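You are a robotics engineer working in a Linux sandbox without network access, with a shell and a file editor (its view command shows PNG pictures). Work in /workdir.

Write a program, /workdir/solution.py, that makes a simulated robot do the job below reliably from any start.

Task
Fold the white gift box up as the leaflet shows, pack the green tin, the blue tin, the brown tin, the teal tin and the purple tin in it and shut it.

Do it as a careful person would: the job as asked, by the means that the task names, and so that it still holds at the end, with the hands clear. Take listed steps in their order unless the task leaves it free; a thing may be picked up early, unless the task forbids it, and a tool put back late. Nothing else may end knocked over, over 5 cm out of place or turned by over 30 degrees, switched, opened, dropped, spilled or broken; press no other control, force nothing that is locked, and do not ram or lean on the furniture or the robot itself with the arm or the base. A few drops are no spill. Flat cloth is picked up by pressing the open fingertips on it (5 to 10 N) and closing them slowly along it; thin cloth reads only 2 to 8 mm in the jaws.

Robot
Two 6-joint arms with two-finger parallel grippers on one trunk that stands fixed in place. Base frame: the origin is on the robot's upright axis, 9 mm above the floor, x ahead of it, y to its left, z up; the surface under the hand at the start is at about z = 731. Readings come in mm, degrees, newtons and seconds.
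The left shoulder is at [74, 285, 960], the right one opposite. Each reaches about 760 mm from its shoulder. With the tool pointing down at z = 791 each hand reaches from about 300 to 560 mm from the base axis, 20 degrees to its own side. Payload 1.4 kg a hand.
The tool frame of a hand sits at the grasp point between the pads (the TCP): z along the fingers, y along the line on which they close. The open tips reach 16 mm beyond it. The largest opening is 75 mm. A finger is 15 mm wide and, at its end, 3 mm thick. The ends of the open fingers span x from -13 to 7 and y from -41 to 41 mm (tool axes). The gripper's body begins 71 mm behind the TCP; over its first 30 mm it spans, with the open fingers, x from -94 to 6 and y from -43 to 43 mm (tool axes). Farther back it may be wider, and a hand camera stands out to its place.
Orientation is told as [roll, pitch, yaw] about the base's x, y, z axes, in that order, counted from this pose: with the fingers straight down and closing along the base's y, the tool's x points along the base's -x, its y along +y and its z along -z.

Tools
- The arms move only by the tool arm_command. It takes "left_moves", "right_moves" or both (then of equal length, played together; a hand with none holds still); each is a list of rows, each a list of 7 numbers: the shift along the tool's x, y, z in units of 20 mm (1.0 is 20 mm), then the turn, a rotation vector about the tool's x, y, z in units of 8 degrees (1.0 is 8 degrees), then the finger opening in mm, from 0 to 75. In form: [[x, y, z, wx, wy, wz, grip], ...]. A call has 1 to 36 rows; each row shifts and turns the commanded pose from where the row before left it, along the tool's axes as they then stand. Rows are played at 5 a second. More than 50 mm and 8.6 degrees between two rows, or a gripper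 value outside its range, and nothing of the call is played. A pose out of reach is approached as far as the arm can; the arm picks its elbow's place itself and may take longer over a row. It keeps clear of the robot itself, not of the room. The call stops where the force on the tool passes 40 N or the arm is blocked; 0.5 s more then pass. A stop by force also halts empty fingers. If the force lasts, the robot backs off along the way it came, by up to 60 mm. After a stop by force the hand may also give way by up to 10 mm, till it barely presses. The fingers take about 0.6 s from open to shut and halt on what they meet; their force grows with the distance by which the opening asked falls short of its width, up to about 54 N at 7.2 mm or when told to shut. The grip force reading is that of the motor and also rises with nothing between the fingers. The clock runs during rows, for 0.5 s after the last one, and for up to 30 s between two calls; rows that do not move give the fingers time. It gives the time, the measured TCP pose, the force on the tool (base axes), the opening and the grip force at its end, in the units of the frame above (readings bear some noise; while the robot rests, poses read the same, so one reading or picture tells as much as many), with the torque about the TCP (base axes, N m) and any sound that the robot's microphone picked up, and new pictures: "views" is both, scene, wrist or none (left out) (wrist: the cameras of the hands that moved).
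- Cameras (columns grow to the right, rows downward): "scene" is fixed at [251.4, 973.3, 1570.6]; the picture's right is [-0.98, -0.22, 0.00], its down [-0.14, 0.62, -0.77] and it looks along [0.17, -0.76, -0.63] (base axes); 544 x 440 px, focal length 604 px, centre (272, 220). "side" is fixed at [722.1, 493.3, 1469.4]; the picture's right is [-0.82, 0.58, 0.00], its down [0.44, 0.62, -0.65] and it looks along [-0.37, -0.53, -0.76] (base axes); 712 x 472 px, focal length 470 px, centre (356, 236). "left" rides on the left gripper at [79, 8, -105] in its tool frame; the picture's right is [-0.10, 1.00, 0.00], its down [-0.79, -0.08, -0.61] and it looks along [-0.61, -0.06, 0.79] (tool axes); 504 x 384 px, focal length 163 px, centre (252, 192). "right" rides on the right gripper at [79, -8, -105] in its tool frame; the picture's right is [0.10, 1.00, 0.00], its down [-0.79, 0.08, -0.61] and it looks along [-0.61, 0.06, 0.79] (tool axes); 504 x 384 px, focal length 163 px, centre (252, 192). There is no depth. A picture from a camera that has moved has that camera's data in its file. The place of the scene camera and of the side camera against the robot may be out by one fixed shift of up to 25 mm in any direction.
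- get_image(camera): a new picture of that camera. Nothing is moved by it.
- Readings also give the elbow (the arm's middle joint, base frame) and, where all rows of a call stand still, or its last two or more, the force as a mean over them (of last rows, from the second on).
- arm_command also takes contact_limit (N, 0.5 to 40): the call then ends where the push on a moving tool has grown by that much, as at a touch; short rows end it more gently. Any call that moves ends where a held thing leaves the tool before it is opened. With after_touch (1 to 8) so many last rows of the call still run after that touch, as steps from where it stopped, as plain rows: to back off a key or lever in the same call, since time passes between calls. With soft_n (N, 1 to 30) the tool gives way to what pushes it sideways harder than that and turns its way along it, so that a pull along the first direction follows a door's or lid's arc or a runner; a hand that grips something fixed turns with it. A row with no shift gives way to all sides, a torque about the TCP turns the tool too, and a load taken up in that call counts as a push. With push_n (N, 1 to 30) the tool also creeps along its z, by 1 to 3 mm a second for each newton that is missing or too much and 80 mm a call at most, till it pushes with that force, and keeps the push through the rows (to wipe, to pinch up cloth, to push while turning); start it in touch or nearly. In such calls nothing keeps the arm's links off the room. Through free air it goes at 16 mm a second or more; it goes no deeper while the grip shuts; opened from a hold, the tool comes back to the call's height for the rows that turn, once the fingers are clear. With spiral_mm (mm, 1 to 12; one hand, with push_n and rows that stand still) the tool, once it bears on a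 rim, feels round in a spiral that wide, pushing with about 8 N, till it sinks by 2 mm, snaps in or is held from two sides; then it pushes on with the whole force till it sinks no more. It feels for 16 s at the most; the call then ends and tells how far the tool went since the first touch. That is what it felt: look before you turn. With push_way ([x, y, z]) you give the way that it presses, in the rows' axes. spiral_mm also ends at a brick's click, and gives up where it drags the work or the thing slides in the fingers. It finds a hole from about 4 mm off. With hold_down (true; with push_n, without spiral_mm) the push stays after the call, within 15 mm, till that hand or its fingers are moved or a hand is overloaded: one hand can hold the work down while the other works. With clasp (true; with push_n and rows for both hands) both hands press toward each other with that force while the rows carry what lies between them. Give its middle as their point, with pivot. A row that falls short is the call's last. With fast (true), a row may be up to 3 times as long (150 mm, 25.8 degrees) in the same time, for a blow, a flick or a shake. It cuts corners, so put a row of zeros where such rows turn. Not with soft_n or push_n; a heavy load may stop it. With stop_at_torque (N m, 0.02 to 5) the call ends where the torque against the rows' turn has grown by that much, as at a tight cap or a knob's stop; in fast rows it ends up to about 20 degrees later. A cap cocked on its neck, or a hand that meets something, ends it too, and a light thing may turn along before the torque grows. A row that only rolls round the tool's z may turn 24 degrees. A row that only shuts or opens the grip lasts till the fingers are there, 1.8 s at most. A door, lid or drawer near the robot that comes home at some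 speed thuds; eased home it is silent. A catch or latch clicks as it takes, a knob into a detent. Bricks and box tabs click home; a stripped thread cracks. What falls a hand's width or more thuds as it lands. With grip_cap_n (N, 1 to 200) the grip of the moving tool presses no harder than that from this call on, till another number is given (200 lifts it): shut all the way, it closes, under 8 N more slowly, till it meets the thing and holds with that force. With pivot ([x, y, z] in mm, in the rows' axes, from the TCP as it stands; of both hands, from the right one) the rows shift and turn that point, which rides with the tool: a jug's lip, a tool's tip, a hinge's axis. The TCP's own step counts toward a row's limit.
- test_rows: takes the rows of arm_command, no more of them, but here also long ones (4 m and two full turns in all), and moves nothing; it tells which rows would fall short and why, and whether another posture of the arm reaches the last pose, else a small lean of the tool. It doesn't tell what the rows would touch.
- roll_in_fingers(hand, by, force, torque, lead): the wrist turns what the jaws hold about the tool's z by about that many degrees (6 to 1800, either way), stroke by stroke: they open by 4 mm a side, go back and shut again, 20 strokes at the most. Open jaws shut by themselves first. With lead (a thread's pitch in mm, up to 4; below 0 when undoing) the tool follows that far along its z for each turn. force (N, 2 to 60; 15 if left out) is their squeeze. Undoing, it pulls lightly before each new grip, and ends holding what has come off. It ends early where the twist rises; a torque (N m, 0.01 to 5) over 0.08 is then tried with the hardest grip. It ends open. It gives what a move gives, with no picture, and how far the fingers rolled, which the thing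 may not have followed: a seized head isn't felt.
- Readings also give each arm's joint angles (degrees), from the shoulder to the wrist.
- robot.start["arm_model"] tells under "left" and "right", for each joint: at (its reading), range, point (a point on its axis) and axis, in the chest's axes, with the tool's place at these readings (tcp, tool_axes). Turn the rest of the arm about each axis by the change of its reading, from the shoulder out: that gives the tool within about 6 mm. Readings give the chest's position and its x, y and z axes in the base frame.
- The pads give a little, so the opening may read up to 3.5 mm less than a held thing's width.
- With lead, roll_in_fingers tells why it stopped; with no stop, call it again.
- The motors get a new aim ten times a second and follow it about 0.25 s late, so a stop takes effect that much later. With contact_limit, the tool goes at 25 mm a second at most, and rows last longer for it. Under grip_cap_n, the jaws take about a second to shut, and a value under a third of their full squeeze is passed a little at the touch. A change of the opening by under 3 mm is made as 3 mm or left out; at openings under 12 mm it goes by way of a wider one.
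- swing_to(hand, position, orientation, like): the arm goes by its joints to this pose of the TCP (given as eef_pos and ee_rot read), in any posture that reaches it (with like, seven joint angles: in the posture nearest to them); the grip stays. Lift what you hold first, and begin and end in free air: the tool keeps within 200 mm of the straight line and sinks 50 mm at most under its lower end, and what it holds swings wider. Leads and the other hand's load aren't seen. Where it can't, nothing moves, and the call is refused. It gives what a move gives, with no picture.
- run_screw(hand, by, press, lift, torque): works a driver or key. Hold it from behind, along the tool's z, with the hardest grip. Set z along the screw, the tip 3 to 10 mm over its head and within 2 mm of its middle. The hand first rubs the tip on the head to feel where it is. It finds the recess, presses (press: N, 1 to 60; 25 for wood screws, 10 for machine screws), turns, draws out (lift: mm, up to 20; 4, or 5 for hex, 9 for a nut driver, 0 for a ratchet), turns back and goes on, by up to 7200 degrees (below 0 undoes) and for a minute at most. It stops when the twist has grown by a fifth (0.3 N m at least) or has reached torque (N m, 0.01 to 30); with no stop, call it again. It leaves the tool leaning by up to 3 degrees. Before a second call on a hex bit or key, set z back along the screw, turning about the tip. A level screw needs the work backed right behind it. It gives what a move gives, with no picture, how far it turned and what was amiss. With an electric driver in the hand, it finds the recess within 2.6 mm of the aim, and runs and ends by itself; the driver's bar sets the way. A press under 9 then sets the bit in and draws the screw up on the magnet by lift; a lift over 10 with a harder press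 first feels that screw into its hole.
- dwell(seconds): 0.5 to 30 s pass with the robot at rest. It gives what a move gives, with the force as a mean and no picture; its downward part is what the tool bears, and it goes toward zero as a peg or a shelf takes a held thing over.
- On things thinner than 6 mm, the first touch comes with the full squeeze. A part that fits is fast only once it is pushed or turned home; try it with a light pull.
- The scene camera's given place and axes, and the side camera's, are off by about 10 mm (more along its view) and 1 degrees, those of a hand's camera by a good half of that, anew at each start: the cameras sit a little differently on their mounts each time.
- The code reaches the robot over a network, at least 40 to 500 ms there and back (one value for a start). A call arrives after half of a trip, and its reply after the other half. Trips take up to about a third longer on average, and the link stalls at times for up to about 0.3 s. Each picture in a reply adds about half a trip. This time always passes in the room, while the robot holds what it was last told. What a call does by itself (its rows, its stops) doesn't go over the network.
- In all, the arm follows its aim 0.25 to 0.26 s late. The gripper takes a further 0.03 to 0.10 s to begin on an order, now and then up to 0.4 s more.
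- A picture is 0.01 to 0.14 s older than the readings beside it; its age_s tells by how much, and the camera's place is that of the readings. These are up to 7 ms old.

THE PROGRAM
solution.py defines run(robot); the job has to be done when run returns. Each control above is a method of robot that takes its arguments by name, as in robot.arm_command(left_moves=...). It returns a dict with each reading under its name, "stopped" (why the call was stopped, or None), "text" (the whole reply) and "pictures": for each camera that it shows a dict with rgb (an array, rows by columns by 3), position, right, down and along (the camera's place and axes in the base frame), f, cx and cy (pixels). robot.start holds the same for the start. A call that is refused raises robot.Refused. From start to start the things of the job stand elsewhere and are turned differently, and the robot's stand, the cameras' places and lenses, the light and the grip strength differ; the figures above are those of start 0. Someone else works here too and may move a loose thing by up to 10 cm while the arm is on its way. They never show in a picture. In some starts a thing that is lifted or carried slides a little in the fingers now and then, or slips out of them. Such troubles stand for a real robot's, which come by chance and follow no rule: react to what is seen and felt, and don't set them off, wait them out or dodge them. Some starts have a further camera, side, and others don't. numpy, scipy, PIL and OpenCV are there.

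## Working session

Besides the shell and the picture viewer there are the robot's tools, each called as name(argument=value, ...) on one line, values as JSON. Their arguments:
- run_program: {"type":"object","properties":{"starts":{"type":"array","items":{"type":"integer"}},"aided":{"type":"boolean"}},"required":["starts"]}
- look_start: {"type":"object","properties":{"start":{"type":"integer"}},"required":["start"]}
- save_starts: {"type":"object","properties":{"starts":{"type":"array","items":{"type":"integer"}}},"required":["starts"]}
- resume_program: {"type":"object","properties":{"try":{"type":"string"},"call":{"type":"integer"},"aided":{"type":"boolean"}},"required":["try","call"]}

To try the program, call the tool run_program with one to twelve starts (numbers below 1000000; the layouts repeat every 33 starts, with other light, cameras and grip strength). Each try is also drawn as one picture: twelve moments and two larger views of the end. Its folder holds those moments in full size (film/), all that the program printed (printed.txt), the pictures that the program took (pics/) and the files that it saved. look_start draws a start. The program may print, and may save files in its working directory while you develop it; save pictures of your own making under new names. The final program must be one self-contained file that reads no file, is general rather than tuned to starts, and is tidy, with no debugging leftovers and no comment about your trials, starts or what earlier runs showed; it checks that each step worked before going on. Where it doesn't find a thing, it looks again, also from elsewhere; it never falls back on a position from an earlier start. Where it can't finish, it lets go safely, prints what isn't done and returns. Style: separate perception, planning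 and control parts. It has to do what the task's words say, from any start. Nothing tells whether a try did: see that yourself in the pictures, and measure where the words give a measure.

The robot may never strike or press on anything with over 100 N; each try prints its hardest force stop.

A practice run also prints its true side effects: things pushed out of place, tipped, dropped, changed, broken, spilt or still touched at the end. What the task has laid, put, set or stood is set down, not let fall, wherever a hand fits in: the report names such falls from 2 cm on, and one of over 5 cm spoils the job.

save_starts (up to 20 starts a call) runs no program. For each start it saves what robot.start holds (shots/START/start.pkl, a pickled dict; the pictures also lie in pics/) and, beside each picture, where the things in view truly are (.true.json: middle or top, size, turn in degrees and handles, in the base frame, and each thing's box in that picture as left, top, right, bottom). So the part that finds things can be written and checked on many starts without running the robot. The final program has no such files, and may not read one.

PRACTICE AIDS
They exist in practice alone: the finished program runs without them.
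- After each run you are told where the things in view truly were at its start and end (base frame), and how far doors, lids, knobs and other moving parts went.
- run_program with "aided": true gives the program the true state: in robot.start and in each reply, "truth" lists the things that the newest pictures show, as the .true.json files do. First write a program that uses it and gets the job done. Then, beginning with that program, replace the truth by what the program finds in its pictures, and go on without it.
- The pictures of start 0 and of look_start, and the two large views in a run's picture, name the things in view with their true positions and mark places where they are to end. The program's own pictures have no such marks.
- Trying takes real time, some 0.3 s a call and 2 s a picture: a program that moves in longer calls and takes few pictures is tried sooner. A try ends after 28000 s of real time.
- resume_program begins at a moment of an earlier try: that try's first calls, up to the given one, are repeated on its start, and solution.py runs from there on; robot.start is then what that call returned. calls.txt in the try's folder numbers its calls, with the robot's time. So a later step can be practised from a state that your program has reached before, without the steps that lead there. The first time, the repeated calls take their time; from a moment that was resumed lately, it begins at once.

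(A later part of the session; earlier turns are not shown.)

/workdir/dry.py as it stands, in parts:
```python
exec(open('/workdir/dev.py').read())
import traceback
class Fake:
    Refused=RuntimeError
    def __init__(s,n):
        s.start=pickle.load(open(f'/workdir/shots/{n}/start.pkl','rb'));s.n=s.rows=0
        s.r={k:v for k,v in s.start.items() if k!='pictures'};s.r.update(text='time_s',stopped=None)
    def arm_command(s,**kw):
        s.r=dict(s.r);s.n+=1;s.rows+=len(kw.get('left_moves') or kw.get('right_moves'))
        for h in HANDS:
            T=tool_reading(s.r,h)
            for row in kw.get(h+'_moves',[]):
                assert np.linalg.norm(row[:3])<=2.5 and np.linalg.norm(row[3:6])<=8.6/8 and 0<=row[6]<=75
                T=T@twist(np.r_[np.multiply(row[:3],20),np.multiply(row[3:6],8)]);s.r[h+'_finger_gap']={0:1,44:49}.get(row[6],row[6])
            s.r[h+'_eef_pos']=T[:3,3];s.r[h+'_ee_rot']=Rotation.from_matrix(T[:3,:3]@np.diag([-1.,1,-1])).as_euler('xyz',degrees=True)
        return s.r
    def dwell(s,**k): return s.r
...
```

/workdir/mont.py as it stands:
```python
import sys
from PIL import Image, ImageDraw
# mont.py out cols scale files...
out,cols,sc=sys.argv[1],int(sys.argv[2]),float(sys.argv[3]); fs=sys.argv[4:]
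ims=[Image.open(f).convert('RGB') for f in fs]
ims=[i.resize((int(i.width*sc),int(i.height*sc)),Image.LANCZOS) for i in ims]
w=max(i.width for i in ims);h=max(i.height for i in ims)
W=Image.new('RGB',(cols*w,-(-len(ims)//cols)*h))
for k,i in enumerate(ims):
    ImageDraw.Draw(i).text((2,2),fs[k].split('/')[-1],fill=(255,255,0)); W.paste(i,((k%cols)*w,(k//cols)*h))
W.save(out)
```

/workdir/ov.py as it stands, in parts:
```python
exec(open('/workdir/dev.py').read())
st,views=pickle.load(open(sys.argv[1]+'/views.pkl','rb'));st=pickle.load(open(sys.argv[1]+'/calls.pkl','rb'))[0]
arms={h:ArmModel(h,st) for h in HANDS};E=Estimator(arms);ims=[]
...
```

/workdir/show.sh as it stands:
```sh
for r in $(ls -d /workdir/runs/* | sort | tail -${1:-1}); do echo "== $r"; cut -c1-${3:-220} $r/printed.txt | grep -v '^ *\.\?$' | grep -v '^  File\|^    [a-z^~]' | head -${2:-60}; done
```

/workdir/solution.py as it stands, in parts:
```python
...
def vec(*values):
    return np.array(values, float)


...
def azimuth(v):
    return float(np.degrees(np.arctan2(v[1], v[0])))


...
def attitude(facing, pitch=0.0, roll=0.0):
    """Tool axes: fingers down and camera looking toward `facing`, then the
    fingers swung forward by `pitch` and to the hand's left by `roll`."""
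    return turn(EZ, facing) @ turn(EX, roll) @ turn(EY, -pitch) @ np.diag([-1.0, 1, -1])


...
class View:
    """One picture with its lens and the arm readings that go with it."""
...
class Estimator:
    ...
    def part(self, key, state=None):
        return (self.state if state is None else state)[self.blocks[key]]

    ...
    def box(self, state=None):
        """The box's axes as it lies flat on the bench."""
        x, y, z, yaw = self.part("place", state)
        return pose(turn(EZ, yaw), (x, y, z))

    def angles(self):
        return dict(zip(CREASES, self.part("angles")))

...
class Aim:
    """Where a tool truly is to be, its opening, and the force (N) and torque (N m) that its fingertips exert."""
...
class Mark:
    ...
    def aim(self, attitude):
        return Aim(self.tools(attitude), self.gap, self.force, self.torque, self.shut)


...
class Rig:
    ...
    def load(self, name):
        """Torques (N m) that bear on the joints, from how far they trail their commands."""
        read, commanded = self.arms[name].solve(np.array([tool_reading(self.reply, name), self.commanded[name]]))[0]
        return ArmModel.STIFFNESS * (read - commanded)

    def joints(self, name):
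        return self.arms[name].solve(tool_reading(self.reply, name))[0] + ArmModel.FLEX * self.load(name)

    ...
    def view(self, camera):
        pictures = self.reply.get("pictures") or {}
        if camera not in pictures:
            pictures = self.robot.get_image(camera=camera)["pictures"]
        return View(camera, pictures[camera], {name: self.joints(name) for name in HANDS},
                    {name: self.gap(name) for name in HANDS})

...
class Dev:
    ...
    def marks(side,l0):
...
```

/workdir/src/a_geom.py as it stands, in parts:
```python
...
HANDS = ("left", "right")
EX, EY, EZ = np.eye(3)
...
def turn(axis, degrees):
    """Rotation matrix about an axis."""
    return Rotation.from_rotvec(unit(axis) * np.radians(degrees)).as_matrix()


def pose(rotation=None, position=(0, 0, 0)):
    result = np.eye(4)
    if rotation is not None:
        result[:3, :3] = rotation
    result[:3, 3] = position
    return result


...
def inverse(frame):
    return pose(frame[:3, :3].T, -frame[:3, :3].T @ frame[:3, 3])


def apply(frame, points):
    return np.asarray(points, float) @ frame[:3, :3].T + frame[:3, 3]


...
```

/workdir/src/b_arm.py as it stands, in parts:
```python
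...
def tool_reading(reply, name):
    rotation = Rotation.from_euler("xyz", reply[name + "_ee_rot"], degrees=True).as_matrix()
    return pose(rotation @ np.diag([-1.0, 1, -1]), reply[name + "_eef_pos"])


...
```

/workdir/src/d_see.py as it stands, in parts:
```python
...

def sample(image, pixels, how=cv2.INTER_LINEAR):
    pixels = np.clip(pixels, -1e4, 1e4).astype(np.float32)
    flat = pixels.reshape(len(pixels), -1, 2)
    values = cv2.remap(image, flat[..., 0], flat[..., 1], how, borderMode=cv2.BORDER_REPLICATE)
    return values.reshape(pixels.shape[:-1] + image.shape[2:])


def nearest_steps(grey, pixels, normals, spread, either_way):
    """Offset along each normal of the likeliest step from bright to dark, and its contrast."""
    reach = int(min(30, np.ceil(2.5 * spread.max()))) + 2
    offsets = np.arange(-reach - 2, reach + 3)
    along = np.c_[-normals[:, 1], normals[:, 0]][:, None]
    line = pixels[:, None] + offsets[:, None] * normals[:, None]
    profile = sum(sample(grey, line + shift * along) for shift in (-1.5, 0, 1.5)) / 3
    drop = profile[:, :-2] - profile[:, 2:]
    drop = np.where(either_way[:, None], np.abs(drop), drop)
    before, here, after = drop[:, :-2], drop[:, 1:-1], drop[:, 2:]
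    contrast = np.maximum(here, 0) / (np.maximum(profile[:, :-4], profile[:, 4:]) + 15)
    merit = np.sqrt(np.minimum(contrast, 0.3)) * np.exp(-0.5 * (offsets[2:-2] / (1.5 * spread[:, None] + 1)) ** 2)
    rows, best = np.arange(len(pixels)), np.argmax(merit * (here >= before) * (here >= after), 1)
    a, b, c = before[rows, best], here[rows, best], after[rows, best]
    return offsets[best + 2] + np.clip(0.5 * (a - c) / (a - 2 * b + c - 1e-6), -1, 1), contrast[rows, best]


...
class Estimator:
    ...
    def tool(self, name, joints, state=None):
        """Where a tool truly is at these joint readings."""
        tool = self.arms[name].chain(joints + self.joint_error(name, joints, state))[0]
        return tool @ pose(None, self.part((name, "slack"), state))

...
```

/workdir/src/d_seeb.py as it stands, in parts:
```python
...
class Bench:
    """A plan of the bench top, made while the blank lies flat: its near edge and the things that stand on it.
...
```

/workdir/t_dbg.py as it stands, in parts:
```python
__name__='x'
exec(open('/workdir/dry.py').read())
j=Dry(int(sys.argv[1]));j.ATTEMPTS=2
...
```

```bash
cd /workdir && cat > exp/harness.py <<'E'


import time,pickle,traceback,copy
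RESUME=None;UNTIL=99
np.set_printoptions(suppress=True,precision=1,linewidth=200)
TN={'left side':'side-','right side':'side+','left front ear':'front ear-','right front ear':'front ear+','left back ear':'back ear-','right back ear':'back ear+','front wall':'front','wall top':'rim','inner wall':'inner','back wall':'back','lid':'lid','left lid wing':'wing-','right lid wing':'wing+','lid flap':'flap'}
def f0(v): return '['+' '.join(f'{x:.0f}' for x in v)+']'
def fpr(c):
    e=Rotation.from_matrix(c.marks[-1].swing@c.attitude@np.diag([-1.,1,-1])).as_euler('ZXY',degrees=True)
    return f'{c.hand[0]}{f0(c.marks[0].point[:2])}({e[0]:.0f},{-e[2]:.0f},{e[1]:.0f})'+''.join(f' {k}={v:.0f}' for k,v in c.least.items() if v<1)
class Spy:
    def __init__(s,robot):
        s.r=robot;s.start=robot.start;s.Refused=robot.Refused;s.n=0;s.calls=[];s.ang={};s.tins=[];s.place=None;s.take(robot.start)
    def take(s,r):
        if r.get('truth'): s.tins=[t['centre'] for t in r['truth'] if t['name']=='tin']
        for t in r.get('truth',[]):
            if t['name']=='white gift box': s.place=vec(*t['centre'][:2],t['foot_top_z'][0],t['yaw']);s.tilt=t['tilt']
            elif 'now' in t and t['name'][15:] in TN: s.ang[TN[t['name'][15:]]]=t['now']
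    def __getattr__(s,k):
        def f(**kw):
            r=getattr(s.r,k)(**kw);s.n+=1;s.take(r);s.calls.append((s.n,k,kw,{a:b for a,b in r.items() if a!='pictures'}))
            extra=[l for l in r['text'].split('\n') if not l.startswith(('stops so','left_','right_','time_s','chest','left joints allow','right joints allow','taken')) and 'so far' not in l]
            if extra: print('   !!',s.n,[e.replace('hand out of reach, approached as far as the arm can','OOR')[:110] for e in extra])
            return r
        return f
class Stop(Exception): pass
def pack_view(v): return dict(name=v.name,png=cv2.imencode('.png',v.rgb)[1],pic={k:x for k,x in v.picture.items() if k!='rgb'},joints=v.joints,gaps=v.gaps,**v.dev)
_vi=View.__init__
def _vinit(s,name,picture,*a): _vi(s,name,picture,*a);s.picture=picture
View.__init__=_vinit
class DevJob(Job):
    def __init__(s,robot):
        s.spy=Spy(robot);s.ck=ck=RESUME and pickle.load(open('/workdir/runs/%s/%s.ck'%RESUME,'rb'));s.views=[];s.checks=[]
        if ck: s.spy.start=ck['start'];vars(s.spy).update(ck['spy'])
        super().__init__(s.spy);E=s.estimator;view=s.rig.view;s.at=ck['at'] if ck else -1
        def spied(camera):
            v=view(camera);v.dev=dict(n=s.spy.n,ang=dict(s.spy.ang),place=s.spy.place,tins=s.spy.tins,state=E.state.copy(),cov=E.covariance.astype('f4'),loose=dict(s.scene.loose),packed=dict(s.scene.packed),doing=s.doing,k=len(s.views));s.views.append(pack_view(v));return v
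        s.rig.view=spied
        if ck:
            E.state,E.covariance=ck['E'];vars(s.rig).update(ck['rig']);s.rig.aim={h:Aim(**a) for h,a in ck['aim'].items()}
            B=s.scene.bench=Bench.__new__(Bench);B.frame=ck['frame'];B.distances=ck['dist'].astype('f4');s.scene.loose,s.scene.packed=ck['tins'];vars(s).update(ck.get('job',{}))
    def save(s,at):
        if at>UNTIL: raise Stop
        E=s.estimator;B=s.scene.bench
        pickle.dump(dict(at=at,start=dict(s.spy.start),spy={k:getattr(s.spy,k) for k in ('n','ang','place','tins')},E=(E.state,E.covariance),aim={h:vars(a) for h,a in s.rig.aim.items()},
            rig={k:v for k,v in vars(s.rig).items() if k not in ('robot','arms','estimator','aim','view')},frame=B.frame,dist=np.minimum(B.distances,255).round().astype('u1'),tins=(s.scene.loose,s.scene.packed),job={k:getattr(s,k) for k in ('locked',) if hasattr(s,k)}),open(f'{at}.ck','wb'))
    def report(s,tag,names=()):
        E=s.estimator;a=E.angles();t=s.spy.ang
        print(f'  {tag} #{s.spy.n} box{f0(E.part("place"))}'+(f' err{f0(E.part("place")-s.spy.place)}' if s.spy.place is not None else ''),*[f'{k}={a[k]:.0f}/{t.get(k,np.nan):.0f}' for k in a if k in names or abs(a[k]-t.get(k,a[k]))>7])
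    def tins(s):
        T=np.array(s.spy.tins).reshape(-1,3);print('  tins',*[f'{c[:2]}{f0(p[:2])}'+(f'e{np.linalg.norm((T-p)[:,:2],axis=1).min():.0f}' if len(T) else '') for c,p in s.scene.loose.items()])
    def survey(s):
        if not s.ck: super().survey();s.report('survey');s.tins()
    def fold(s,step):
        at=s.steps.index(step);at+=at==len(s.steps)-1
        if at>=s.at: s.save(at);print(f'{at} {step.label} #{s.spy.n}');super().fold(step)
    def pack(s):
        at=len(s.steps)-1
        if at>=s.at: s.save(at);print(f'{at} pack #{s.spy.n}');s.tins();super().pack()
    def check(s,step,*a):
        r=super().check(step,*a);s.report('check',step.leaves);return r
    def follow(s,c,*a,**k):
        print('   ',fpr(c),f'#{s.spy.n}',f0(c.goal) if hasattr(c,'goal') else '');super().follow(c,*a,**k)
    def make_room(s,step):
        b=s.estimator.box();super().make_room(step)
        if not np.allclose(b,s.estimator.box()): s.report('moved')
_bp=better_place
def better_place(*a):
    r=_bp(*a);print('  goal',f0([*r[0][:2,3],azimuth(r[0][:3,0])]),r[1]);return r
_run=run
def run(robot):
    global Job
    jobs=[];t=time.time();c=time.process_time()
    def Job(r): jobs.append(DevJob(r));return jobs[0]
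    try: _run(robot)
    except Stop: pass
    except Exception: print(traceback.format_exc()[-900:])
    j=jobs[0];print(f'END {time.time()-t:.0f}s cpu {time.process_time()-c:.0f}s calls {j.spy.n} views {len(j.views)}')
    pickle.dump(j.spy.calls,open('calls.pkl','wb'));pickle.dump((dict(j.spy.start),j.views),open('views.pkl','wb'));print(' '*3100+'.')
E
cat > mk.sh <<'E'
cd /workdir; cat src/*.py exp/harness.py > solution.py; echo "$1" >> solution.py; python3 -m py_compile solution.py
E
./mk.sh; df -h /workdir | tail -1; du -sh runs; cat /tmp/dryall.txt
```

```text
/dev/vda        252G  3.4G   78G   5% /
1.5G	runs
```

run_program(starts=[5,0,2], aided=true)

```text
start 5: the program ran to its end; ended at 0 s after 0 calls; force stops 0; side effects: none; picture: runs/064_start5/film.png
truly, at the start (base frame, mm): white gift box middle [378.0, 47.0, 739.0], turned -2.0 degrees; tin middle [264.0, -175.0, 750.0], turned 125.0 degrees; white gift box inside top [378.0, 49.0, 740.0], turned -2.0 degrees; tin middle [385.0, -234.0, 750.0], turned 14.0 degrees; tin middle [685.0, -129.0, 750.0], turned 140.0 degrees; tin middle [490.0, -208.0, 750.0], turned -169.0 degrees; tin middle [610.0, -216.0, 750.0], turned -102.0 degrees; white gift box left side middle [265.0, 51.0, 739.0], turned to 0.0 degrees (shut 90.0, open 0.0); white gift box left front ear middle [262.0, -69.0, 739.0], turned to 0.0 degrees (shut 90.0, open 0.0); white gift box left back ear middle [269.0, 169.0, 739.0], turned to 0.0 degrees (shut 90.0, open 0.0); white gift box front wall middle [375.0, -71.0, 739.0], turned to -0.0 degrees (shut 90.0, open 0.0); white gift box inner wall middle [373.0, -120.0, 739.0], turned to 0.0 degrees (shut 90.0, open 0.0); white gift box wall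 top middle [374.0, -96.0, 739.0], turned to 0.0 degrees (shut 90.0, open 0.0); white gift box back wall middle [382.0, 166.0, 739.0], turned to -0.0 degrees (shut 90.0, open 0.0); white gift box right side middle [491.0, 44.0, 739.0], turned to 0.0 degrees (shut 90.0, open 0.0); driftwood stick middle [289.0, -392.0, 746.0], turned -97.0 degrees
truly, at the end (base frame, mm): white gift box middle [378.0, 47.0, 739.0], turned -2.0 degrees; tin middle [264.0, -175.0, 750.0], turned 125.0 degrees; white gift box inside top [378.0, 49.0, 740.0], turned -2.0 degrees; tin middle [385.0, -234.0, 750.0], turned 14.0 degrees; tin middle [685.0, -129.0, 750.0], turned 140.0 degrees; tin middle [490.0, -208.0, 750.0], turned -169.0 degrees; tin middle [610.0, -216.0, 750.0], turned -102.0 degrees; white gift box left side middle [265.0, 51.0, 739.0], turned to 0.0 degrees (shut 90.0, open 0.0); white gift box left front ear middle [262.0, -69.0, 739.0], turned to 0.0 degrees (shut 90.0, open 0.0); white gift box left back ear middle [269.0, 169.0, 739.0], turned to 0.0 degrees (shut 90.0, open 0.0); white gift box front wall middle [375.0, -71.0, 739.0], turned to -0.0 degrees (shut 90.0, open 0.0); white gift box inner wall middle [373.0, -120.0, 739.0], turned to 0.0 degrees (shut 90.0, open 0.0); white gift box wall top middle [374.0, -96.0, 739.0], turned to 0.0 degrees (shut 90.0, open 0.0); white gift box back wall middle [382.0, 166.0, 739.0], turned to -0.0 degrees (shut 90.0, open 0.0); white gift box right side middle [491.0, 44.0, 739.0], turned to 0.0 degrees (shut 90.0, open 0.0); driftwood stick middle [289.0, -392.0, 746.0], turned -97.0 degrees
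truly, parts that move: white gift box left side turns from 90 (shut) to 0 (open) degrees: 0 at the start, 0 to 0 on the way, 0 at the end; white gift box left front ear turns from 90 (shut) to 0 (open) degrees: 0 at the start, 0 to 0 on the way, 0 at the end; white gift box left back ear turns from 90 (shut) to 0 (open) degrees: 0 at the start, 0 to 0 on the way, 0 at the end; white gift box front wall turns from 90 (shut) to 0 (open) degrees: -0 at the start, -0 to -0 on the way, -0 at the end; white gift box inner wall turns from 90 (shut) to 0 (open) degrees: 0 at the start, 0 to 0 on the way, 0 at the end; white gift box wall top turns from 90 (shut) to 0 (open) degrees: 0 at the start, 0 to 0 on the way, 0 at the end; white gift box back wall turns from 90 (shut) to 0 (open) degrees: -0 at the start, -0 to -0 on the way, -0 at the end; white gift box right side turns from 90 (shut) to 0 (open) degrees: 0 at the start, 0 to 0 on the way, 0 at the end
                                                                                                                                                                                                                                                                                                                                                                                                                                                                                                                                                                                                                                                                                                                                                                                                                                                                                                                                                                                                                                                                                                                                                                                                                                                                                                                                                                                                                                                                                      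                                                                                                                                                                                                                                                                                                                                                                                                                                                                                                                                                                                                                                                                                                                                                                                                                                                                                                                                                                                                                                                                                                            .

start 0: the program ran to its end; ended at 0 s after 0 calls; force stops 0; side effects: none; picture: runs/064_start0/film.png
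truly, at the start (base frame, mm): white gift box middle [331.0, 12.0, 733.0], turned -9.0 degrees; tin middle [223.0, -230.0, 744.0], turned 140.0 degrees; white gift box inside top [331.0, 14.0, 734.0], turned -9.0 degrees; tin middle [330.0, -234.0, 744.0], turned 79.0 degrees; tin middle [407.0, -241.0, 744.0], turned -115.0 degrees; tin middle [578.0, -256.0, 744.0], turned -116.0 degrees; tin middle [471.0, -162.0, 744.0], turned -157.0 degrees; white gift box left side middle [219.0, 31.0, 733.0], turned to 0.0 degrees (shut 90.0, open 0.0); white gift box left back ear middle [239.0, 147.0, 733.0], turned to 0.0 degrees (shut 90.0, open 0.0); white gift box back wall middle [350.0, 129.0, 733.0], turned to -0.0 degrees (shut 90.0, open 0.0); white gift box left front ear middle [200.0, -88.0, 733.0], turned to 0.0 degrees (shut 90.0, open 0.0); white gift box front wall middle [312.0, -104.0, 733.0], turned to -0.0 degrees (shut 90.0, open 0.0); white gift box inner wall middle [304.0, -153.0, 733.0], turned to 0.0 degrees (shut 90.0, open 0.0); white gift box wall top middle [308.0, -129.0, 733.0], turned to 0.0 degrees (shut 90.0, open 0.0); driftwood stick middle [239.0, -388.0, 740.0], turned -104.0 degrees; white gift box right side middle [443.0, -6.0, 733.0], turned to 0.0 degrees (shut 90.0, open 0.0)
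truly, at the end (base frame, mm): white gift box middle [331.0, 12.0, 733.0], turned -9.0 degrees; tin middle [223.0, -230.0, 744.0], turned 140.0 degrees; white gift box inside top [331.0, 14.0, 734.0], turned -9.0 degrees; tin middle [330.0, -234.0, 744.0], turned 79.0 degrees; tin middle [407.0, -241.0, 744.0], turned -115.0 degrees; tin middle [578.0, -256.0, 744.0], turned -116.0 degrees; tin middle [471.0, -162.0, 744.0], turned -157.0 degrees; white gift box left side middle [219.0, 31.0, 733.0], turned to 0.0 degrees (shut 90.0, open 0.0); white gift box left back ear middle [239.0, 147.0, 733.0], turned to 0.0 degrees (shut 90.0, open 0.0); white gift box back wall middle [350.0, 129.0, 733.0], turned to -0.0 degrees (shut 90.0, open 0.0); white gift box left front ear middle [200.0, -88.0, 733.0], turned to 0.0 degrees (shut 90.0, open 0.0); white gift box front wall middle [312.0, -104.0, 733.0], turned to -0.0 degrees (shut 90.0, open 0.0); white gift box inner wall middle [304.0, -153.0, 733.0], turned to 0.0 degrees (shut 90.0, open 0.0); white gift box wall top middle [308.0, -129.0, 733.0], turned to 0.0 degrees (shut 90.0, open 0.0); driftwood stick middle [239.0, -388.0, 740.0], turned -104.0 degrees; white gift box right side middle [443.0, -6.0, 733.0], turned to 0.0 degrees (shut 90.0, open 0.0)
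truly, parts that move: white gift box left side turns from 90 (shut) to 0 (open) degrees: 0 at the start, 0 to 0 on the way, 0 at the end; white gift box left back ear turns from 90 (shut) to 0 (open) degrees: 0 at the start, 0 to 0 on the way, 0 at the end; white gift box back wall turns from 90 (shut) to 0 (open) degrees: -0 at the start, -0 to -0 on the way, -0 at the end; white gift box left front ear turns from 90 (shut) to 0 (open) degrees: 0 at the start, 0 to 0 on the way, 0 at the end; white gift box front wall turns from 90 (shut) to 0 (open) degrees: -0 at the start, -0 to -0 on the way, -0 at the end; white gift box inner wall turns from 90 (shut) to 0 (open) degrees: 0 at the start, 0 to 0 on the way, 0 at the end; white gift box wall top turns from 90 (shut) to 0 (open) degrees: 0 at the start, 0 to 0 on the way, 0 at the end; white gift box right side turns from 90 (shut) to 0 (open) degrees: 0 at the start, 0 to 0 on the way, 0 at the end
                                                                                                                                                                                                                                                                                                                                                                                                                                                                                                                                                                                                                                                                                                                                                                                                                                                                                                                                                                                                                                                                                                                                                                                                                                                                                                                                                                                                                                                                                      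                                                                                                                                                                                                                                                                                                                                                                                                                                                                                                                                                                                                                                                                                                                                                                                                                                                                                                                                                                                                                                                                                                            .

start 2: the program ran to its end; ended at 0 s after 0 calls; force stops 0; side effects: none; picture: runs/064_start2/film.png
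truly, at the start (base frame, mm): white gift box middle [355.0, 39.0, 744.0], turned -1.0 degrees; tin middle [436.0, -219.0, 756.0], turned 89.0 degrees; white gift box inside top [355.0, 41.0, 746.0], turned -1.0 degrees; tin middle [262.0, -205.0, 756.0], turned -22.0 degrees; tin middle [545.0, -143.0, 756.0], turned -175.0 degrees; tin middle [643.0, -70.0, 756.0], turned 123.0 degrees; tin middle [559.0, -45.0, 756.0], turned 105.0 degrees; white gift box inner wall middle [353.0, -128.0, 744.0], turned to 0.0 degrees (shut 90.0, open 0.0); white gift box wall top middle [353.0, -104.0, 744.0], turned to 0.0 degrees (shut 90.0, open 0.0); white gift box front wall middle [353.0, -79.0, 744.0], turned to -0.0 degrees (shut 90.0, open 0.0); white gift box left side middle [242.0, 41.0, 744.0], turned to 0.0 degrees (shut 90.0, open 0.0); white gift box left front ear middle [240.0, -79.0, 744.0], turned to -0.0 degrees (shut 90.0, open 0.0); white gift box left back ear middle [244.0, 159.0, 744.0], turned to 0.0 degrees (shut 90.0, open 0.0); driftwood stick middle [407.0, -373.0, 751.0], turned -88.0 degrees; driftwood stick middle [287.0, -383.0, 751.0], turned -93.0 degrees; white gift box right front ear middle [466.0, -83.0, 744.0], turned to -0.0 degrees (shut 90.0, open 0.0)
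truly, at the end (base frame, mm): white gift box middle [355.0, 39.0, 744.0], turned -1.0 degrees; tin middle [436.0, -219.0, 756.0], turned 89.0 degrees; white gift box inside top [355.0, 41.0, 746.0], turned -1.0 degrees; tin middle [262.0, -205.0, 756.0], turned -22.0 degrees; tin middle [545.0, -143.0, 756.0], turned -175.0 degrees; tin middle [643.0, -70.0, 756.0], turned 123.0 degrees; tin middle [559.0, -45.0, 756.0], turned 105.0 degrees; white gift box inner wall middle [353.0, -128.0, 744.0], turned to 0.0 degrees (shut 90.0, open 0.0); white gift box wall top middle [353.0, -104.0, 744.0], turned to 0.0 degrees (shut 90.0, open 0.0); white gift box front wall middle [353.0, -79.0, 744.0], turned to -0.0 degrees (shut 90.0, open 0.0); white gift box left side middle [242.0, 41.0, 744.0], turned to 0.0 degrees (shut 90.0, open 0.0); white gift box left front ear middle [240.0, -79.0, 744.0], turned to -0.0 degrees (shut 90.0, open 0.0); white gift box left back ear middle [244.0, 159.0, 744.0], turned to 0.0 degrees (shut 90.0, open 0.0); driftwood stick middle [407.0, -373.0, 751.0], turned -88.0 degrees; driftwood stick middle [287.0, -383.0, 751.0], turned -93.0 degrees; white gift box right front ear middle [466.0, -83.0, 744.0], turned to -0.0 degrees (shut 90.0, open 0.0)
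truly, parts that move: white gift box inner wall turns from 90 (shut) to 0 (open) degrees: 0 at the start, 0 to 0 on the way, 0 at the end; white gift box wall top turns from 90 (shut) to 0 (open) degrees: 0 at the start, 0 to 0 on the way, 0 at the end; white gift box front wall turns from 90 (shut) to 0 (open) degrees: -0 at the start, -0 to -0 on the way, -0 at the end; white gift box left side turns from 90 (shut) to 0 (open) degrees: 0 at the start, 0 to 0 on the way, 0 at the end; white gift box left front ear turns from 90 (shut) to 0 (open) degrees: -0 at the start, -0 to -0 on the way, -0 at the end; white gift box left back ear turns from 90 (shut) to 0 (open) degrees: 0 at the start, 0 to 0 on the way, 0 at the end; white gift box right front ear turns from 90 (shut) to 0 (open) degrees: -0 at the start, -0 to -0 on the way, -0 at the end
                                                                                                                                                                                                                                                                                                                                                                                                                                                                                                                                                                                                                                                                                                                                                                                                                                                                                                                                                                                                                                                                                                                                                                                                                                                                                                                                                                                                                                                                                                                                                                                                 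                                                                                                                                                                                                                                                                                                                                                                                                                                                                                                                                                                                                                                                                                                                                                                                                                                                                                                                                                                                                 .
```

```bash
cd /workdir && head -c 1200 runs/064_start5/printed.txt
```

```text
(60, -100, 0)), 460)
                 ~~~~~~~~~^^^^^^^^^^^^^^^^^^^^^^^^^^^^^^^^^^^^^^^^^^^^^^^^^^^^^^^^^^^^^^^^^^^^^^^^^^^^^^^^
  File "solution.py", line 804, in find_tins
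    scores = {colour: np.array([cv2.dilate(tin_scores(*sight, feet, colour).reshape(size, size), np.ones((5, 5))).ravel()
                                           ~~~~~~~~~~^^^^^^^^^^^^^^^^^^^^^^
  File "solution.py", line 785, in tin_scores
    inside, outside = sample(likeness, on - step), sample(likeness, on + step)
                      ~~~~~~^^^^^^^^^^^^^^^^^^^^^
  File "solution.py", line 397, in sample
    values = cv2.remap(image, flat[..., 0], flat[..., 1], how, borderMode=cv2.BORDER_REPLICATE)
cv2.error: OpenCV(4.12.0) /io/opencv/modules/imgproc/src/imgwarp.cpp:1713: error: (-215:Assertion failed) dst.cols < SHRT_MAX && dst.rows < SHRT_MAX && src.cols < SHRT_MAX && src.rows < SHRT_MAX in function 'remap'


END 34s cpu 17s calls 0 views 4
                                                                                                                                                                                                                                                                           
```

```bash
cd /workdir && python3 - <<'E'
s=open('src/d_see.py').read()
a=s.index('def sample(');b=s.index('def nearest_steps')
s=s[:a]+'''def sample(image, pixels):
    count = pixels.size // 2
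    rows = np.resize(np.clip(pixels, -1e4, 1e4).astype(np.float32), (count // 512 + 1, 512, 2))
    values = cv2.remap(image, rows, None, cv2.INTER_LINEAR, borderMode=cv2.BORDER_REPLICATE)
    return values.reshape(-1, *image.shape[2:])[:count].reshape(pixels.shape[:-1] + image.shape[2:])


'''+s[b:]
open('src/d_see.py','w').write(s)
E
grep -n "INTER_NEAREST" src/*.py
cat > smoke.py <<'E'
import pickle,sys,os
G={};exec(open('/workdir/solution.py').read(),G)
src=open('/workdir/dry.py').read();exec(src[src.index('class Fake'):src.index('def fpr')],G)
class F(G['Fake']):
    def get_image(s,camera): return dict(s.r,pictures={camera:s.start['pictures'][camera]})
G['Rig'].tool=lambda s,h: s.aim[h].tool if hasattr(s,'aim') else s.estimator.tool(h,s.joints(h))
G['UNTIL']=int(sys.argv[2]);G['Job'].ATTEMPTS=1;os.makedirs('/tmp/smoke',exist_ok=True);os.chdir('/tmp/smoke');G['run'](F(int(sys.argv[1])))
E
./mk.sh; OMP_NUM_THREADS=1 python3 smoke.py 5 0 | cut -c1-200 | grep -v '^ *$'; cat /tmp/dryall.txt
```

```text
src/d_see.py:285:        return mask | cv2.resize(covered, (columns, rows), interpolation=cv2.INTER_NEAREST)
  survey #14 box[389 46 733 -2]
  tins te[504 -211] pu[623 -216] bl[399 -236] gr[276 -178] br[699 -128]
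0 loosening side+ #14
    r[110 0](60,35,0) #16 
    l[-143 30](-90,30,6) #19 
  check #30 box[390 46 733 -2] side+=0/nan
Not done from loosening side+ on: the fold doesn't hold
END 40s cpu 37s calls 30 views 19
1 OK 59s [fol front ear->[399  73   7]] [rai back>[439  48  15]] [fol wing+>[399  23  39]] [shu lid>[399  23  -1]]
```

run_program(starts=[5], aided=true)

```text
start 5: the program ran to its end; ended at 306 s after 94 calls; force stops 0; side effects: none; picture: runs/065_start5/film.png
truly, at the start (base frame, mm): white gift box middle [378.0, 47.0, 739.0], turned -2.0 degrees; tin middle [264.0, -175.0, 750.0], turned 125.0 degrees; white gift box inside top [378.0, 49.0, 740.0], turned -2.0 degrees; tin middle [385.0, -234.0, 750.0], turned 14.0 degrees; tin middle [685.0, -129.0, 750.0], turned 140.0 degrees; tin middle [490.0, -208.0, 750.0], turned -169.0 degrees; tin middle [610.0, -216.0, 750.0], turned -102.0 degrees; white gift box left side middle [265.0, 51.0, 739.0], turned to 0.0 degrees (shut 90.0, open 0.0); white gift box left front ear middle [262.0, -69.0, 739.0], turned to 0.0 degrees (shut 90.0, open 0.0); white gift box left back ear middle [269.0, 169.0, 739.0], turned to 0.0 degrees (shut 90.0, open 0.0); white gift box front wall middle [375.0, -71.0, 739.0], turned to -0.0 degrees (shut 90.0, open 0.0); white gift box inner wall middle [373.0, -120.0, 739.0], turned to 0.0 degrees (shut 90.0, open 0.0); white gift box wall top middle [374.0, -96.0, 739.0], turned to 0.0 degrees (shut 90.0, open 0.0); white gift box back wall middle [382.0, 166.0, 739.0], turned to -0.0 degrees (shut 90.0, open 0.0); white gift box right side middle [491.0, 44.0, 739.0], turned to 0.0 degrees (shut 90.0, open 0.0); driftwood stick middle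 [289.0, -392.0, 746.0], turned -97.0 degrees
truly, at the end (base frame, mm): white gift box middle [379.0, 42.0, 739.0], turned -3.0 degrees; tin middle [264.0, -175.0, 750.0], turned 125.0 degrees; white gift box inside top [379.0, 44.0, 740.0], turned -3.0 degrees; tin middle [385.0, -234.0, 750.0], turned 14.0 degrees; tin middle [685.0, -129.0, 750.0], turned 140.0 degrees; tin middle [490.0, -208.0, 750.0], turned -169.0 degrees; tin middle [610.0, -216.0, 750.0], turned -102.0 degrees; driftwood stick middle [347.0, -411.0, 746.0], turned -96.0 degrees; driftwood stick middle [289.0, -392.0, 746.0], turned -97.0 degrees; driftwood stick middle [409.0, -390.0, 746.0], turned -92.0 degrees; white gift box lid flap middle [397.0, 381.0, 739.0], turned to -0.1 degrees (shut 90.0, open 0.0); driftwood stick middle [467.0, -428.0, 746.0], turned -100.0 degrees; white gift box left lid wing middle [287.0, 281.0, 739.0], turned to 0.7 degrees (shut 90.0, open 0.0); white gift box lid middle [391.0, 273.0, 739.0], turned to 0.0 degrees (shut 90.0, open 0.0); drag knob middle [327.0, 603.0, 747.0], turned -94.0 degrees; new spool middle [426.0, 596.0, 757.0], turned 176.0 degrees
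truly, parts that move: white gift box left side turns from 90 (shut) to 0 (open) degrees: 0 at the start, 0 to 5.5 on the way, 3.3 at the end; white gift box left front ear turns from 90 (shut) to 0 (open) degrees: 0 at the start, 0 to 0.2 on the way, 0.2 at the end; white gift box left back ear turns from 90 (shut) to 0 (open) degrees: 0 at the start, 0 to 0.8 on the way, 0.8 at the end; white gift box front wall turns from 90 (shut) to 0 (open) degrees: -0 at the start, -0 to 2.1 on the way, 0.3 at the end; white gift box inner wall turns from 90 (shut) to 0 (open) degrees: 0 at the start, 0 to 0 on the way, -0 at the end; white gift box wall top turns from 90 (shut) to 0 (open) degrees: 0 at the start, -0.1 to 0 on the way, -0.1 at the end; white gift box back wall turns from 90 (shut) to 0 (open) degrees: -0 at the start, -0 to 12.6 on the way, 0 at the end; white gift box right side turns from 90 (shut) to 0 (open) degrees: 0 at the start, 0 to 40.3 on the way, 30 at the end
                                                                                                                                                                                                                                                                                                                                                                                                                                                                                                                                                                                                                                                                                                                                                                                                                                                                                                                                                                                                                                                                                                                                                                                                                                                                                                                                                                                                                                                            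                                                                                                                                                                                                                                                                                                                                                                                                                                                                                                                                                                                                                                                                                                                                                                                                                                                                                                                                                                                                                                                                                                                                      .
```

```bash
cd /workdir && ./show.sh 1 120; cat /tmp/dryall.txt
```

```text
== /workdir/runs/065_start5
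  survey #14 box[387 46 733 -2] err[9 -1 -4 0]
  tins te[502 -210]e12 pu[621 -219]e12 bl[396 -236]e11 gr[273 -176]e9 br[697 -130]e12
0 loosening side+ #14
  check #30 box[386 45 734 -1] err[5 -2 -3 0] side+=11/13
1 loosening side- #30
  check #46 box[383 45 735 -1] err[2 -2 -2 -0] side+=14/29 side-=-1/0
  check #62 box[381 42 735 -2] err[1 -3 -2 -0] side+=16/30 side-=2/3
  check #78 box[380 41 735 -3] err[1 -2 -2 -1] side+=17/30 side-=2/3
  check #94 box[379 40 735 -3] err[-0 -2 -2 -0] side+=18/30 side-=2/3
Not done from loosening side- on: the fold doesn't hold
END 310s cpu 71s calls 94 views 47
1 OK 59s [fol front ear->[399  73   7]] [rai back>[439  48  15]] [fol wing+>[399  23  39]] [shu lid>[399  23  -1]]
4 OK 102s [rai back>[376 176   9]] [fol wing+>[396  51  41]] drag[ 538 -132] [shu lid>[396  26   1]]
6 OK 94s park[408 -41] [loo side+>[388 224   7]] [fol wing+>[408 149  55]] park[474 -95] [fol wing->[448  99  47]] drag[618 -28] [shu lid>[408  49  -1]]
7 OK 82s park[500 -57] park[624 192] park[586 293] [loo side+>[403 191  23]] [loo lid>[403 141  15]] [fol wing+>[443 116  47]] <shutting the lid l(-0,15,0) tins=-3> [shu lid>[423 116  15]]
8 OK 63s [fol back ear+>[475  73  13]] [fol wing+>[435  23  37]] drag[ 642 -270] drag[ 583 -382]
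3 FAIL loosening side+: the fold doesn't hold @fold 409s !loosening side+: there is no better place for the box
9 OK 72s [fol front ear+>[407 223   5]] [fol wing+>[407  73  37]] [fol flap>[407  73   5]] drag[ 566 -118] drag[576  60]
10 OK 74s [fol front ear+>[401 223  19]] [fol wing+>[401  73  43]] drag[ 584 -152] [shu lid>[401  48   3]]
```

```bash
cd /workdir && cat > show.sh <<'E'
for r in $(ls -d /workdir/runs/* | sort | tail -${1:-1}); do echo "== ${r##*/}"; cut -c1-${3:-200} $r/printed.txt | grep -v '^ *\.\?$' | tail -${2:-60}; done
E
./show.sh 1 | grep '^    '; ls runs/065_start5/film runs/065_start5/pics | head -70 | tr '\n' ' '
```

```text
    r[110 0](60,35,0) #16 
    l[-143 30](-90,30,6) #19 
    l[-110 30](-120,48,0) #32 
    r[143 0](90,42,6) #35 
    l[-110 0](-120,48,0) #48 
    r[143 -30](90,42,6) #51 
    l[-110 0](-120,48,0) #64 
    r[143 -30](90,42,6) #67 
    l[-110 0](-120,48,0) #80 
    r[143 -30](90,42,6) #83 
runs/065_start5/film: 00_0s.png 01_44s.png 02_73s.png 03_87s.png 04_101s.png 05_133s.png 06_152s.png 07_185s.png 08_215s.png 09_245s.png 10_287s.png 11_306s.png  runs/065_start5/pics: 000_left.json 000_left.png 000_right.json 000_right.png 000_scene.json 000_scene.png 000_side.json 000_side.png 004_left.json 004_left.png 005_right.json 005_right.png 009_left.json 009_left.png 010_right.json 010_right.png 014_scene.json 014_scene.png 015_right.json 015_right.png 016_left.json 016_left.png 017_side.json 017_side.png 020_right.json 020_right.png 024_left.json 024_left.png 030_left.json 030_left.png 036_scene.json 036_scene.png 037_right.json 037_right.png 038_left.json 038_left.png 039_side.json 039_side.png 042_left.json 042_left.png 046_right.json 046_right.png 051_right.json 051_right.png 057_scene.json 057_scene.png 058_right.json 058_right.png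 059_left.json 059_left.png 060_side.json 060_side.png 063_left.json 063_left.png 067_right.json 
```

View /workdir/runs/065_start5/film.png

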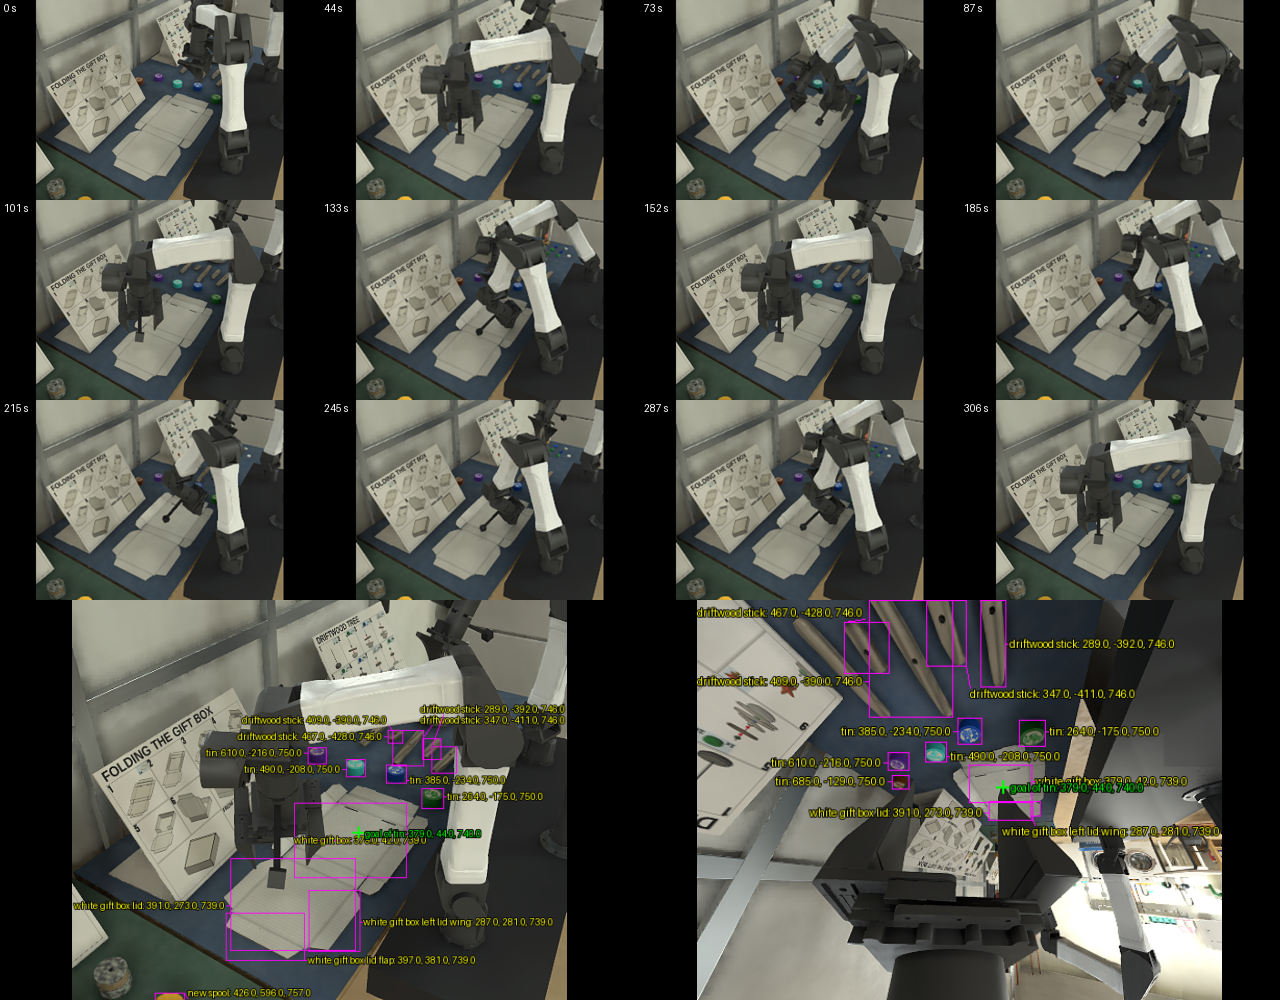

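```bash
cd /workdir && ls exp data/src_v1; grep -n "def tilt\|def loosen" exp/*.py data/src_v1/*.py; grep -n -A22 "def loosen_side\|def edge_lift" data/src_v1/e_strokes.py | cut -c1-190 | head -70
```

```text
data/src_v1:
a_geom.py
b_arm.py
c_box.py
d_see.py
e_plan.py
f_ctl.py

exp:
e1.py
e10.py
e11.py
e12.py
e13.py
e14.py
e15.py
e16.py
e17.py
e18.py
e19.py
e2.py
e20.py
e21.py
e22.py
e23.py
e24.py
e25.py
e26.py
e27.py
e28.py
e29.py
e3.py
e4.py
e5.py
e6.py
e7.py
e8.py
e9.py
harness.py
lib0.py
lib1.py
lib2.py
lib3.py
t.py
tail.py
exp/lib3.py:31:def tilt(d,name,N=7,top=45):grep: data/src_v1/e_strokes.py: No such file or directory
```

```bash
cd /workdir && sed -n 31,52p exp/lib3.py | cut -c1-260; grep -n "tilt(" exp/e*.py | tail -3 | cut -c1-200
```

```text
def tilt(d,name,N=7,top=45):
    pn=PANELS[name];axis=-pn.axis;L=226.5;s=np.sign(pn.hinge[0]);H=pn.hinge*(1,1,0)
    opts=sum([pad_options(lambda side:[edge_mark(H+y*EY,axis,side,0,*a) for a in ((L+7,0,0,-4),(L,0,N,-4),(L,top/2,N),(L,top,N))],axis,6,ALL,y=y) for y in (-60,-30,0,30,60)],[])
    c,hc=d.planner().best_pair(opts,hold_options([(s*110,y) for y in (-60,-30,0,30,60)],[{}],ALL,gap=20,facings=(-120,-90,-60,-30,30,60,90,120),cost=lambda p:(p[1]/150)**2),offline);tell(c,hc)
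    hold(d,hc)
    F=lambda *a,**k:edge_mark(H+c.y*EY,axis,c.side,(hc.p[1]-c.y)/245*EY,*a,**k)
    d.to(c,F(L+7,0,up=18))
    up,down=lift_marks(F,L,N,top)
    both(d,c,hc,up,'up');d.wait(4);both(d,c,hc,down,'')
    d.park(c.hand);unhold(d,hc);d.park(hc.hand);d.fake(name,14)
def wall_mark(name,y,side,skew,th,F=0,out=0,up=0,down=0,L=43.5):
    pn=PANELS[name];o=np.cross(EZ,pn.axis);R=turn(pn.axis,th);lap=np.interp(th,(30,80),(9,12))
    p=pn.hinge+y*EY+(R@(L*o-1.5*EZ)-lap*EZ if th<90 else R@((L-lap)*o-1.5*EZ));p[2]=max(p[2],0)
    g=np.interp(th,(30,90),(65,25))
    return Mark(p+out*o+up*EZ,finger_spot(side,g,4),g,F*(turn(pn.axis,max(th,75))@EZ+skew)-down*EZ,angles={name:th})
def sweep(d,name,goal,Fn=6.5,more=()):
    pn=PANELS[name];th0=d.spy.ang.get(name,15);s=np.sign(pn.hinge[0]);other='side-' if s>0 else 'side+'
    opts=sum([pad_options(lambda side:[wall_mark(name,y,side,0,th0,out=7,down=3)]+[wall_mark(name,y,side,0,t,Fn) for t in (th0,90,goal)],pn.axis,6,ALL,y=y) for y in (-60,-30,0,30,60)],[])
    flat=d.spy.ang.get(other,0)<30
    c,hc=d.planner().best_pair(opts,hold_options([(-s*(80 if flat else 62),y) for y in (-60,-30,0,30,60)],[{name:90}],['floor',other],gap=20,facings=(-120,-90,-60,60,90,120)),offline);tell(c,hc)
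    hold(d,hc)
    F=lambda *a,**k:wall_mark(name,c.y,c.side,(hc.p[1]-c.y)/200*EY,*a,**k)
exp/e17.py:3:    tilt(d,'side+');tilt(d,'side-');d.save('tilted')
```

```bash
cd /workdir && for r in $(grep -l "tilt(d,'side+');tilt" runs/*/solution.py | xargs -n1 dirname); do echo $r; grep -v '^ *$' $r/printed.txt | cut -c1-200 | head -9; done | tail -22; python3 mont.py v/m.png 2 1 runs/065_start5/film/03_87s.png runs/065_start5/film/05_133s.png
```

```text
   plan right fpr [90 -0 0] at [-110 20 3] cost 0.23 
16 hold | r aim[-110 25 3] at[-109.4 25.6 5.1] F[-0 0 23] M[-7 20 -4] g19.8/0 [379 47 739 -2 0] 
runs/034_start5
   plan left fpr [-90 30 6] at [-48 0 178] cost 0.29 trunk=17 other arm=12
   plan right fpr [60 30 0] at [110 0 3] cost 0.10 
5 hold | r aim[112 4 5] at[110 4 7] F[-1 -1 22] g19.8/0 [378 47 739 -2 0] 
   !! 8 ['the right forearm leant on something, up to 7 N']
8 up | l aim[-48 -3 180] at[-28 7 171] F[-2 0 1] g70.0/0 [378 47 743 -2 3] side+=3
   !! 9 ['the right forearm leant on something, up to 5 N']
9 down | l aim[-147 -3 44] at[-144 -3 42] F[1 -2 -4] g70.0/0 [378 47 743 -2 3] 
12 free | r aim[111 1 46] at[111 -2 44] F[1 1 -2] g19.8/0 [378 47 739 -2 0] side+=10
   plan left fpr [-90 15 -6] at [48 0 178] cost 0.53 reach=4 other arm=5
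runs/035_start5
   plan right fpr [90 30 -6] at [-69 -30 160] cost 0.34 trunk=16 other arm=23
   plan left fpr [60 -0 0] at [110 0 3] cost 0.04 
5 hold | l aim[113 4 3] at[113 7 4] F[0 0 20] g19.8/0 [378 47 739 -2 0] 
9 up | r aim[-69 -27 162] at[-80 -33 151] F[-6 0 1] g70.6/3 [400 46 797 -2 40] side-=5 back=12 side+=39
13 free | l aim[113 7 29] at[111 7 28] F[0 -1 -2] g19.8/0 [379 47 739 -2 0] side-=1 back=-0 side+=12
   plan left fpr [-90 40 -6] at [69 60 160] cost 0.31 reach=19 other arm=18
   plan right fpr [120 -0 0] at [-110 60 3] cost 0.45 trunk=13
17 hold | r aim[-112 64 3] at[-112 66 7] F[-0 -0 22] g19.8/0 [379 47 739 -2 0] 
20 up | l aim[69 57 163] at[66 60 151] F[6 -1 1] g70.3/2 [359 48 797 -2 39] side-=38 back=12 side+=32 wing-=3 lid=5
```

View /workdir/v/m.png

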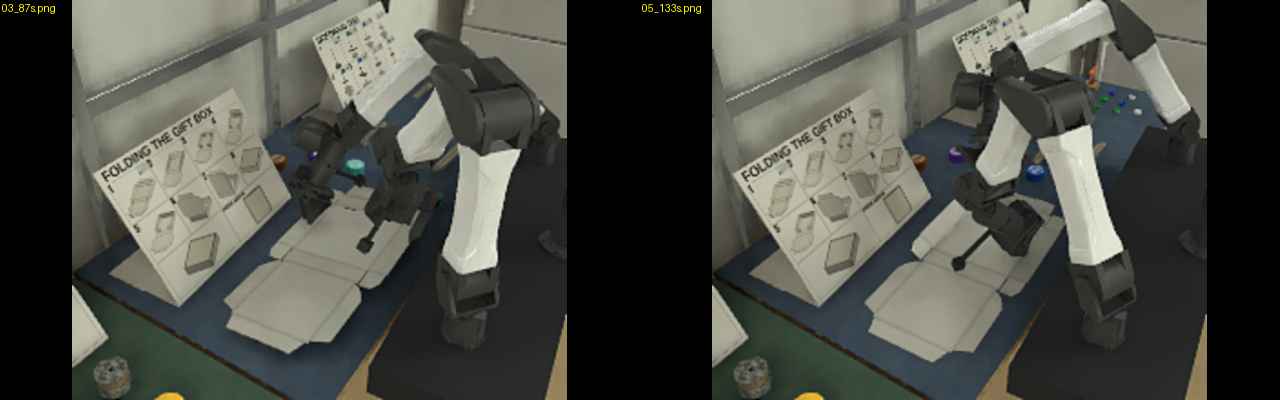

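```bash
cd /workdir && cat > tr.py <<'E'
exec(open('/workdir/dev.py').read())
h=open('/workdir/exp/harness.py').read();exec(h[:h.index('class Spy')])
d=sorted(glob.glob(f'/workdir/runs/{sys.argv[1]}*'))[0];C=pickle.load(open(d+'/calls.pkl','rb'));a,b=map(int,sys.argv[2:4]);ang={};shown={};B=np.eye(4);bt=''
for n,k,kw,r in C:
    for t in r.get('truth',[]):
        if t['name']=='white gift box': B=pose(turn(EZ,t['yaw']),[*t['centre'][:2],t['foot_top_z'][0]]) if t['tilt']<3 else B;bt=f0([*t['centre'],t['yaw'],t['tilt']])
        elif 'now' in t and t['name'][15:] in TN: ang[TN[t['name'][15:]]]=t['now']
    ch={k:v for k,v in ang.items() if abs(v-shown.get(k,0))>1.5};shown.update(ch)
    if a<=n<=b and k!='get_image':
        print(n,k[:3],len(kw.get('left_moves') or kw.get('right_moves') or []),*[f"{x[0]}{f0(apply(inverse(B)@tool_reading(r,x),TIPS))}F{f0(B[:3,:3].T@r[x+'_contact_force'])}g{r[x+'_finger_gap']:.0f}" for x in HANDS if x+'_moves' in kw],bt,*[f'{k}={v:.0f}' for k,v in ch.items()])
E
python3 tr.py 065 16 39
```

```text
17 arm 14 r[108 5 -2]F[-1 -2 22]g20 [378 47 739 -2 0]
18 arm 16 l[-102 28 75]F[0 1 1]g70 [378 47 739 -2 0]
20 arm 26 l[-38 27 155]F[-10 1 0]g71 r[107 6 -1]F[1 -1 22]g20 [401 46 798 -2 41] back=13 front=2 side-=5 side+=40
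21 dwe 0 [401 46 798 -2 41]
22 arm 13 l[-113 22 74]F[-0 1 -2]g70 r[110 3 -1]F[-2 -2 22]g20 [379 47 748 -2 6] back=1 side-=1 side+=6
24 arm 16 l[-61 352 241]F[-0 -0 0]g75 [379 47 748 -2 6] wing+=2
25 arm 11 r[112 7 78]F[3 2 -1]g20 [381 47 739 -1 0] side+=13
26 arm 27 r[-44 -412 239]F[0 0 1]g75 [381 47 739 -1 0]
31 arm 25 l[-113 25 79]F[-0 1 0]g20 [381 47 739 -1 0]
33 arm 14 l[-112 22 7]F[0 1 23]g20 [381 47 739 -1 0]
34 arm 27 r[110 9 84]F[-9 -5 -0]g70 [381 47 739 -1 0]
36 arm 25 l[-89 14 7]F[-2 -0 20]g20 r[-17 1 141]F[-1 -0 0]g70 [381 47 739 -1 0] front=0 side+=40
37 dwe 0 [381 47 739 -1 0]
38 arm 13 l[-95 18 6]F[2 -2 21]g20 r[112 11 78]F[-2 -1 -2]g70 [381 47 739 -1 0] side+=29
```

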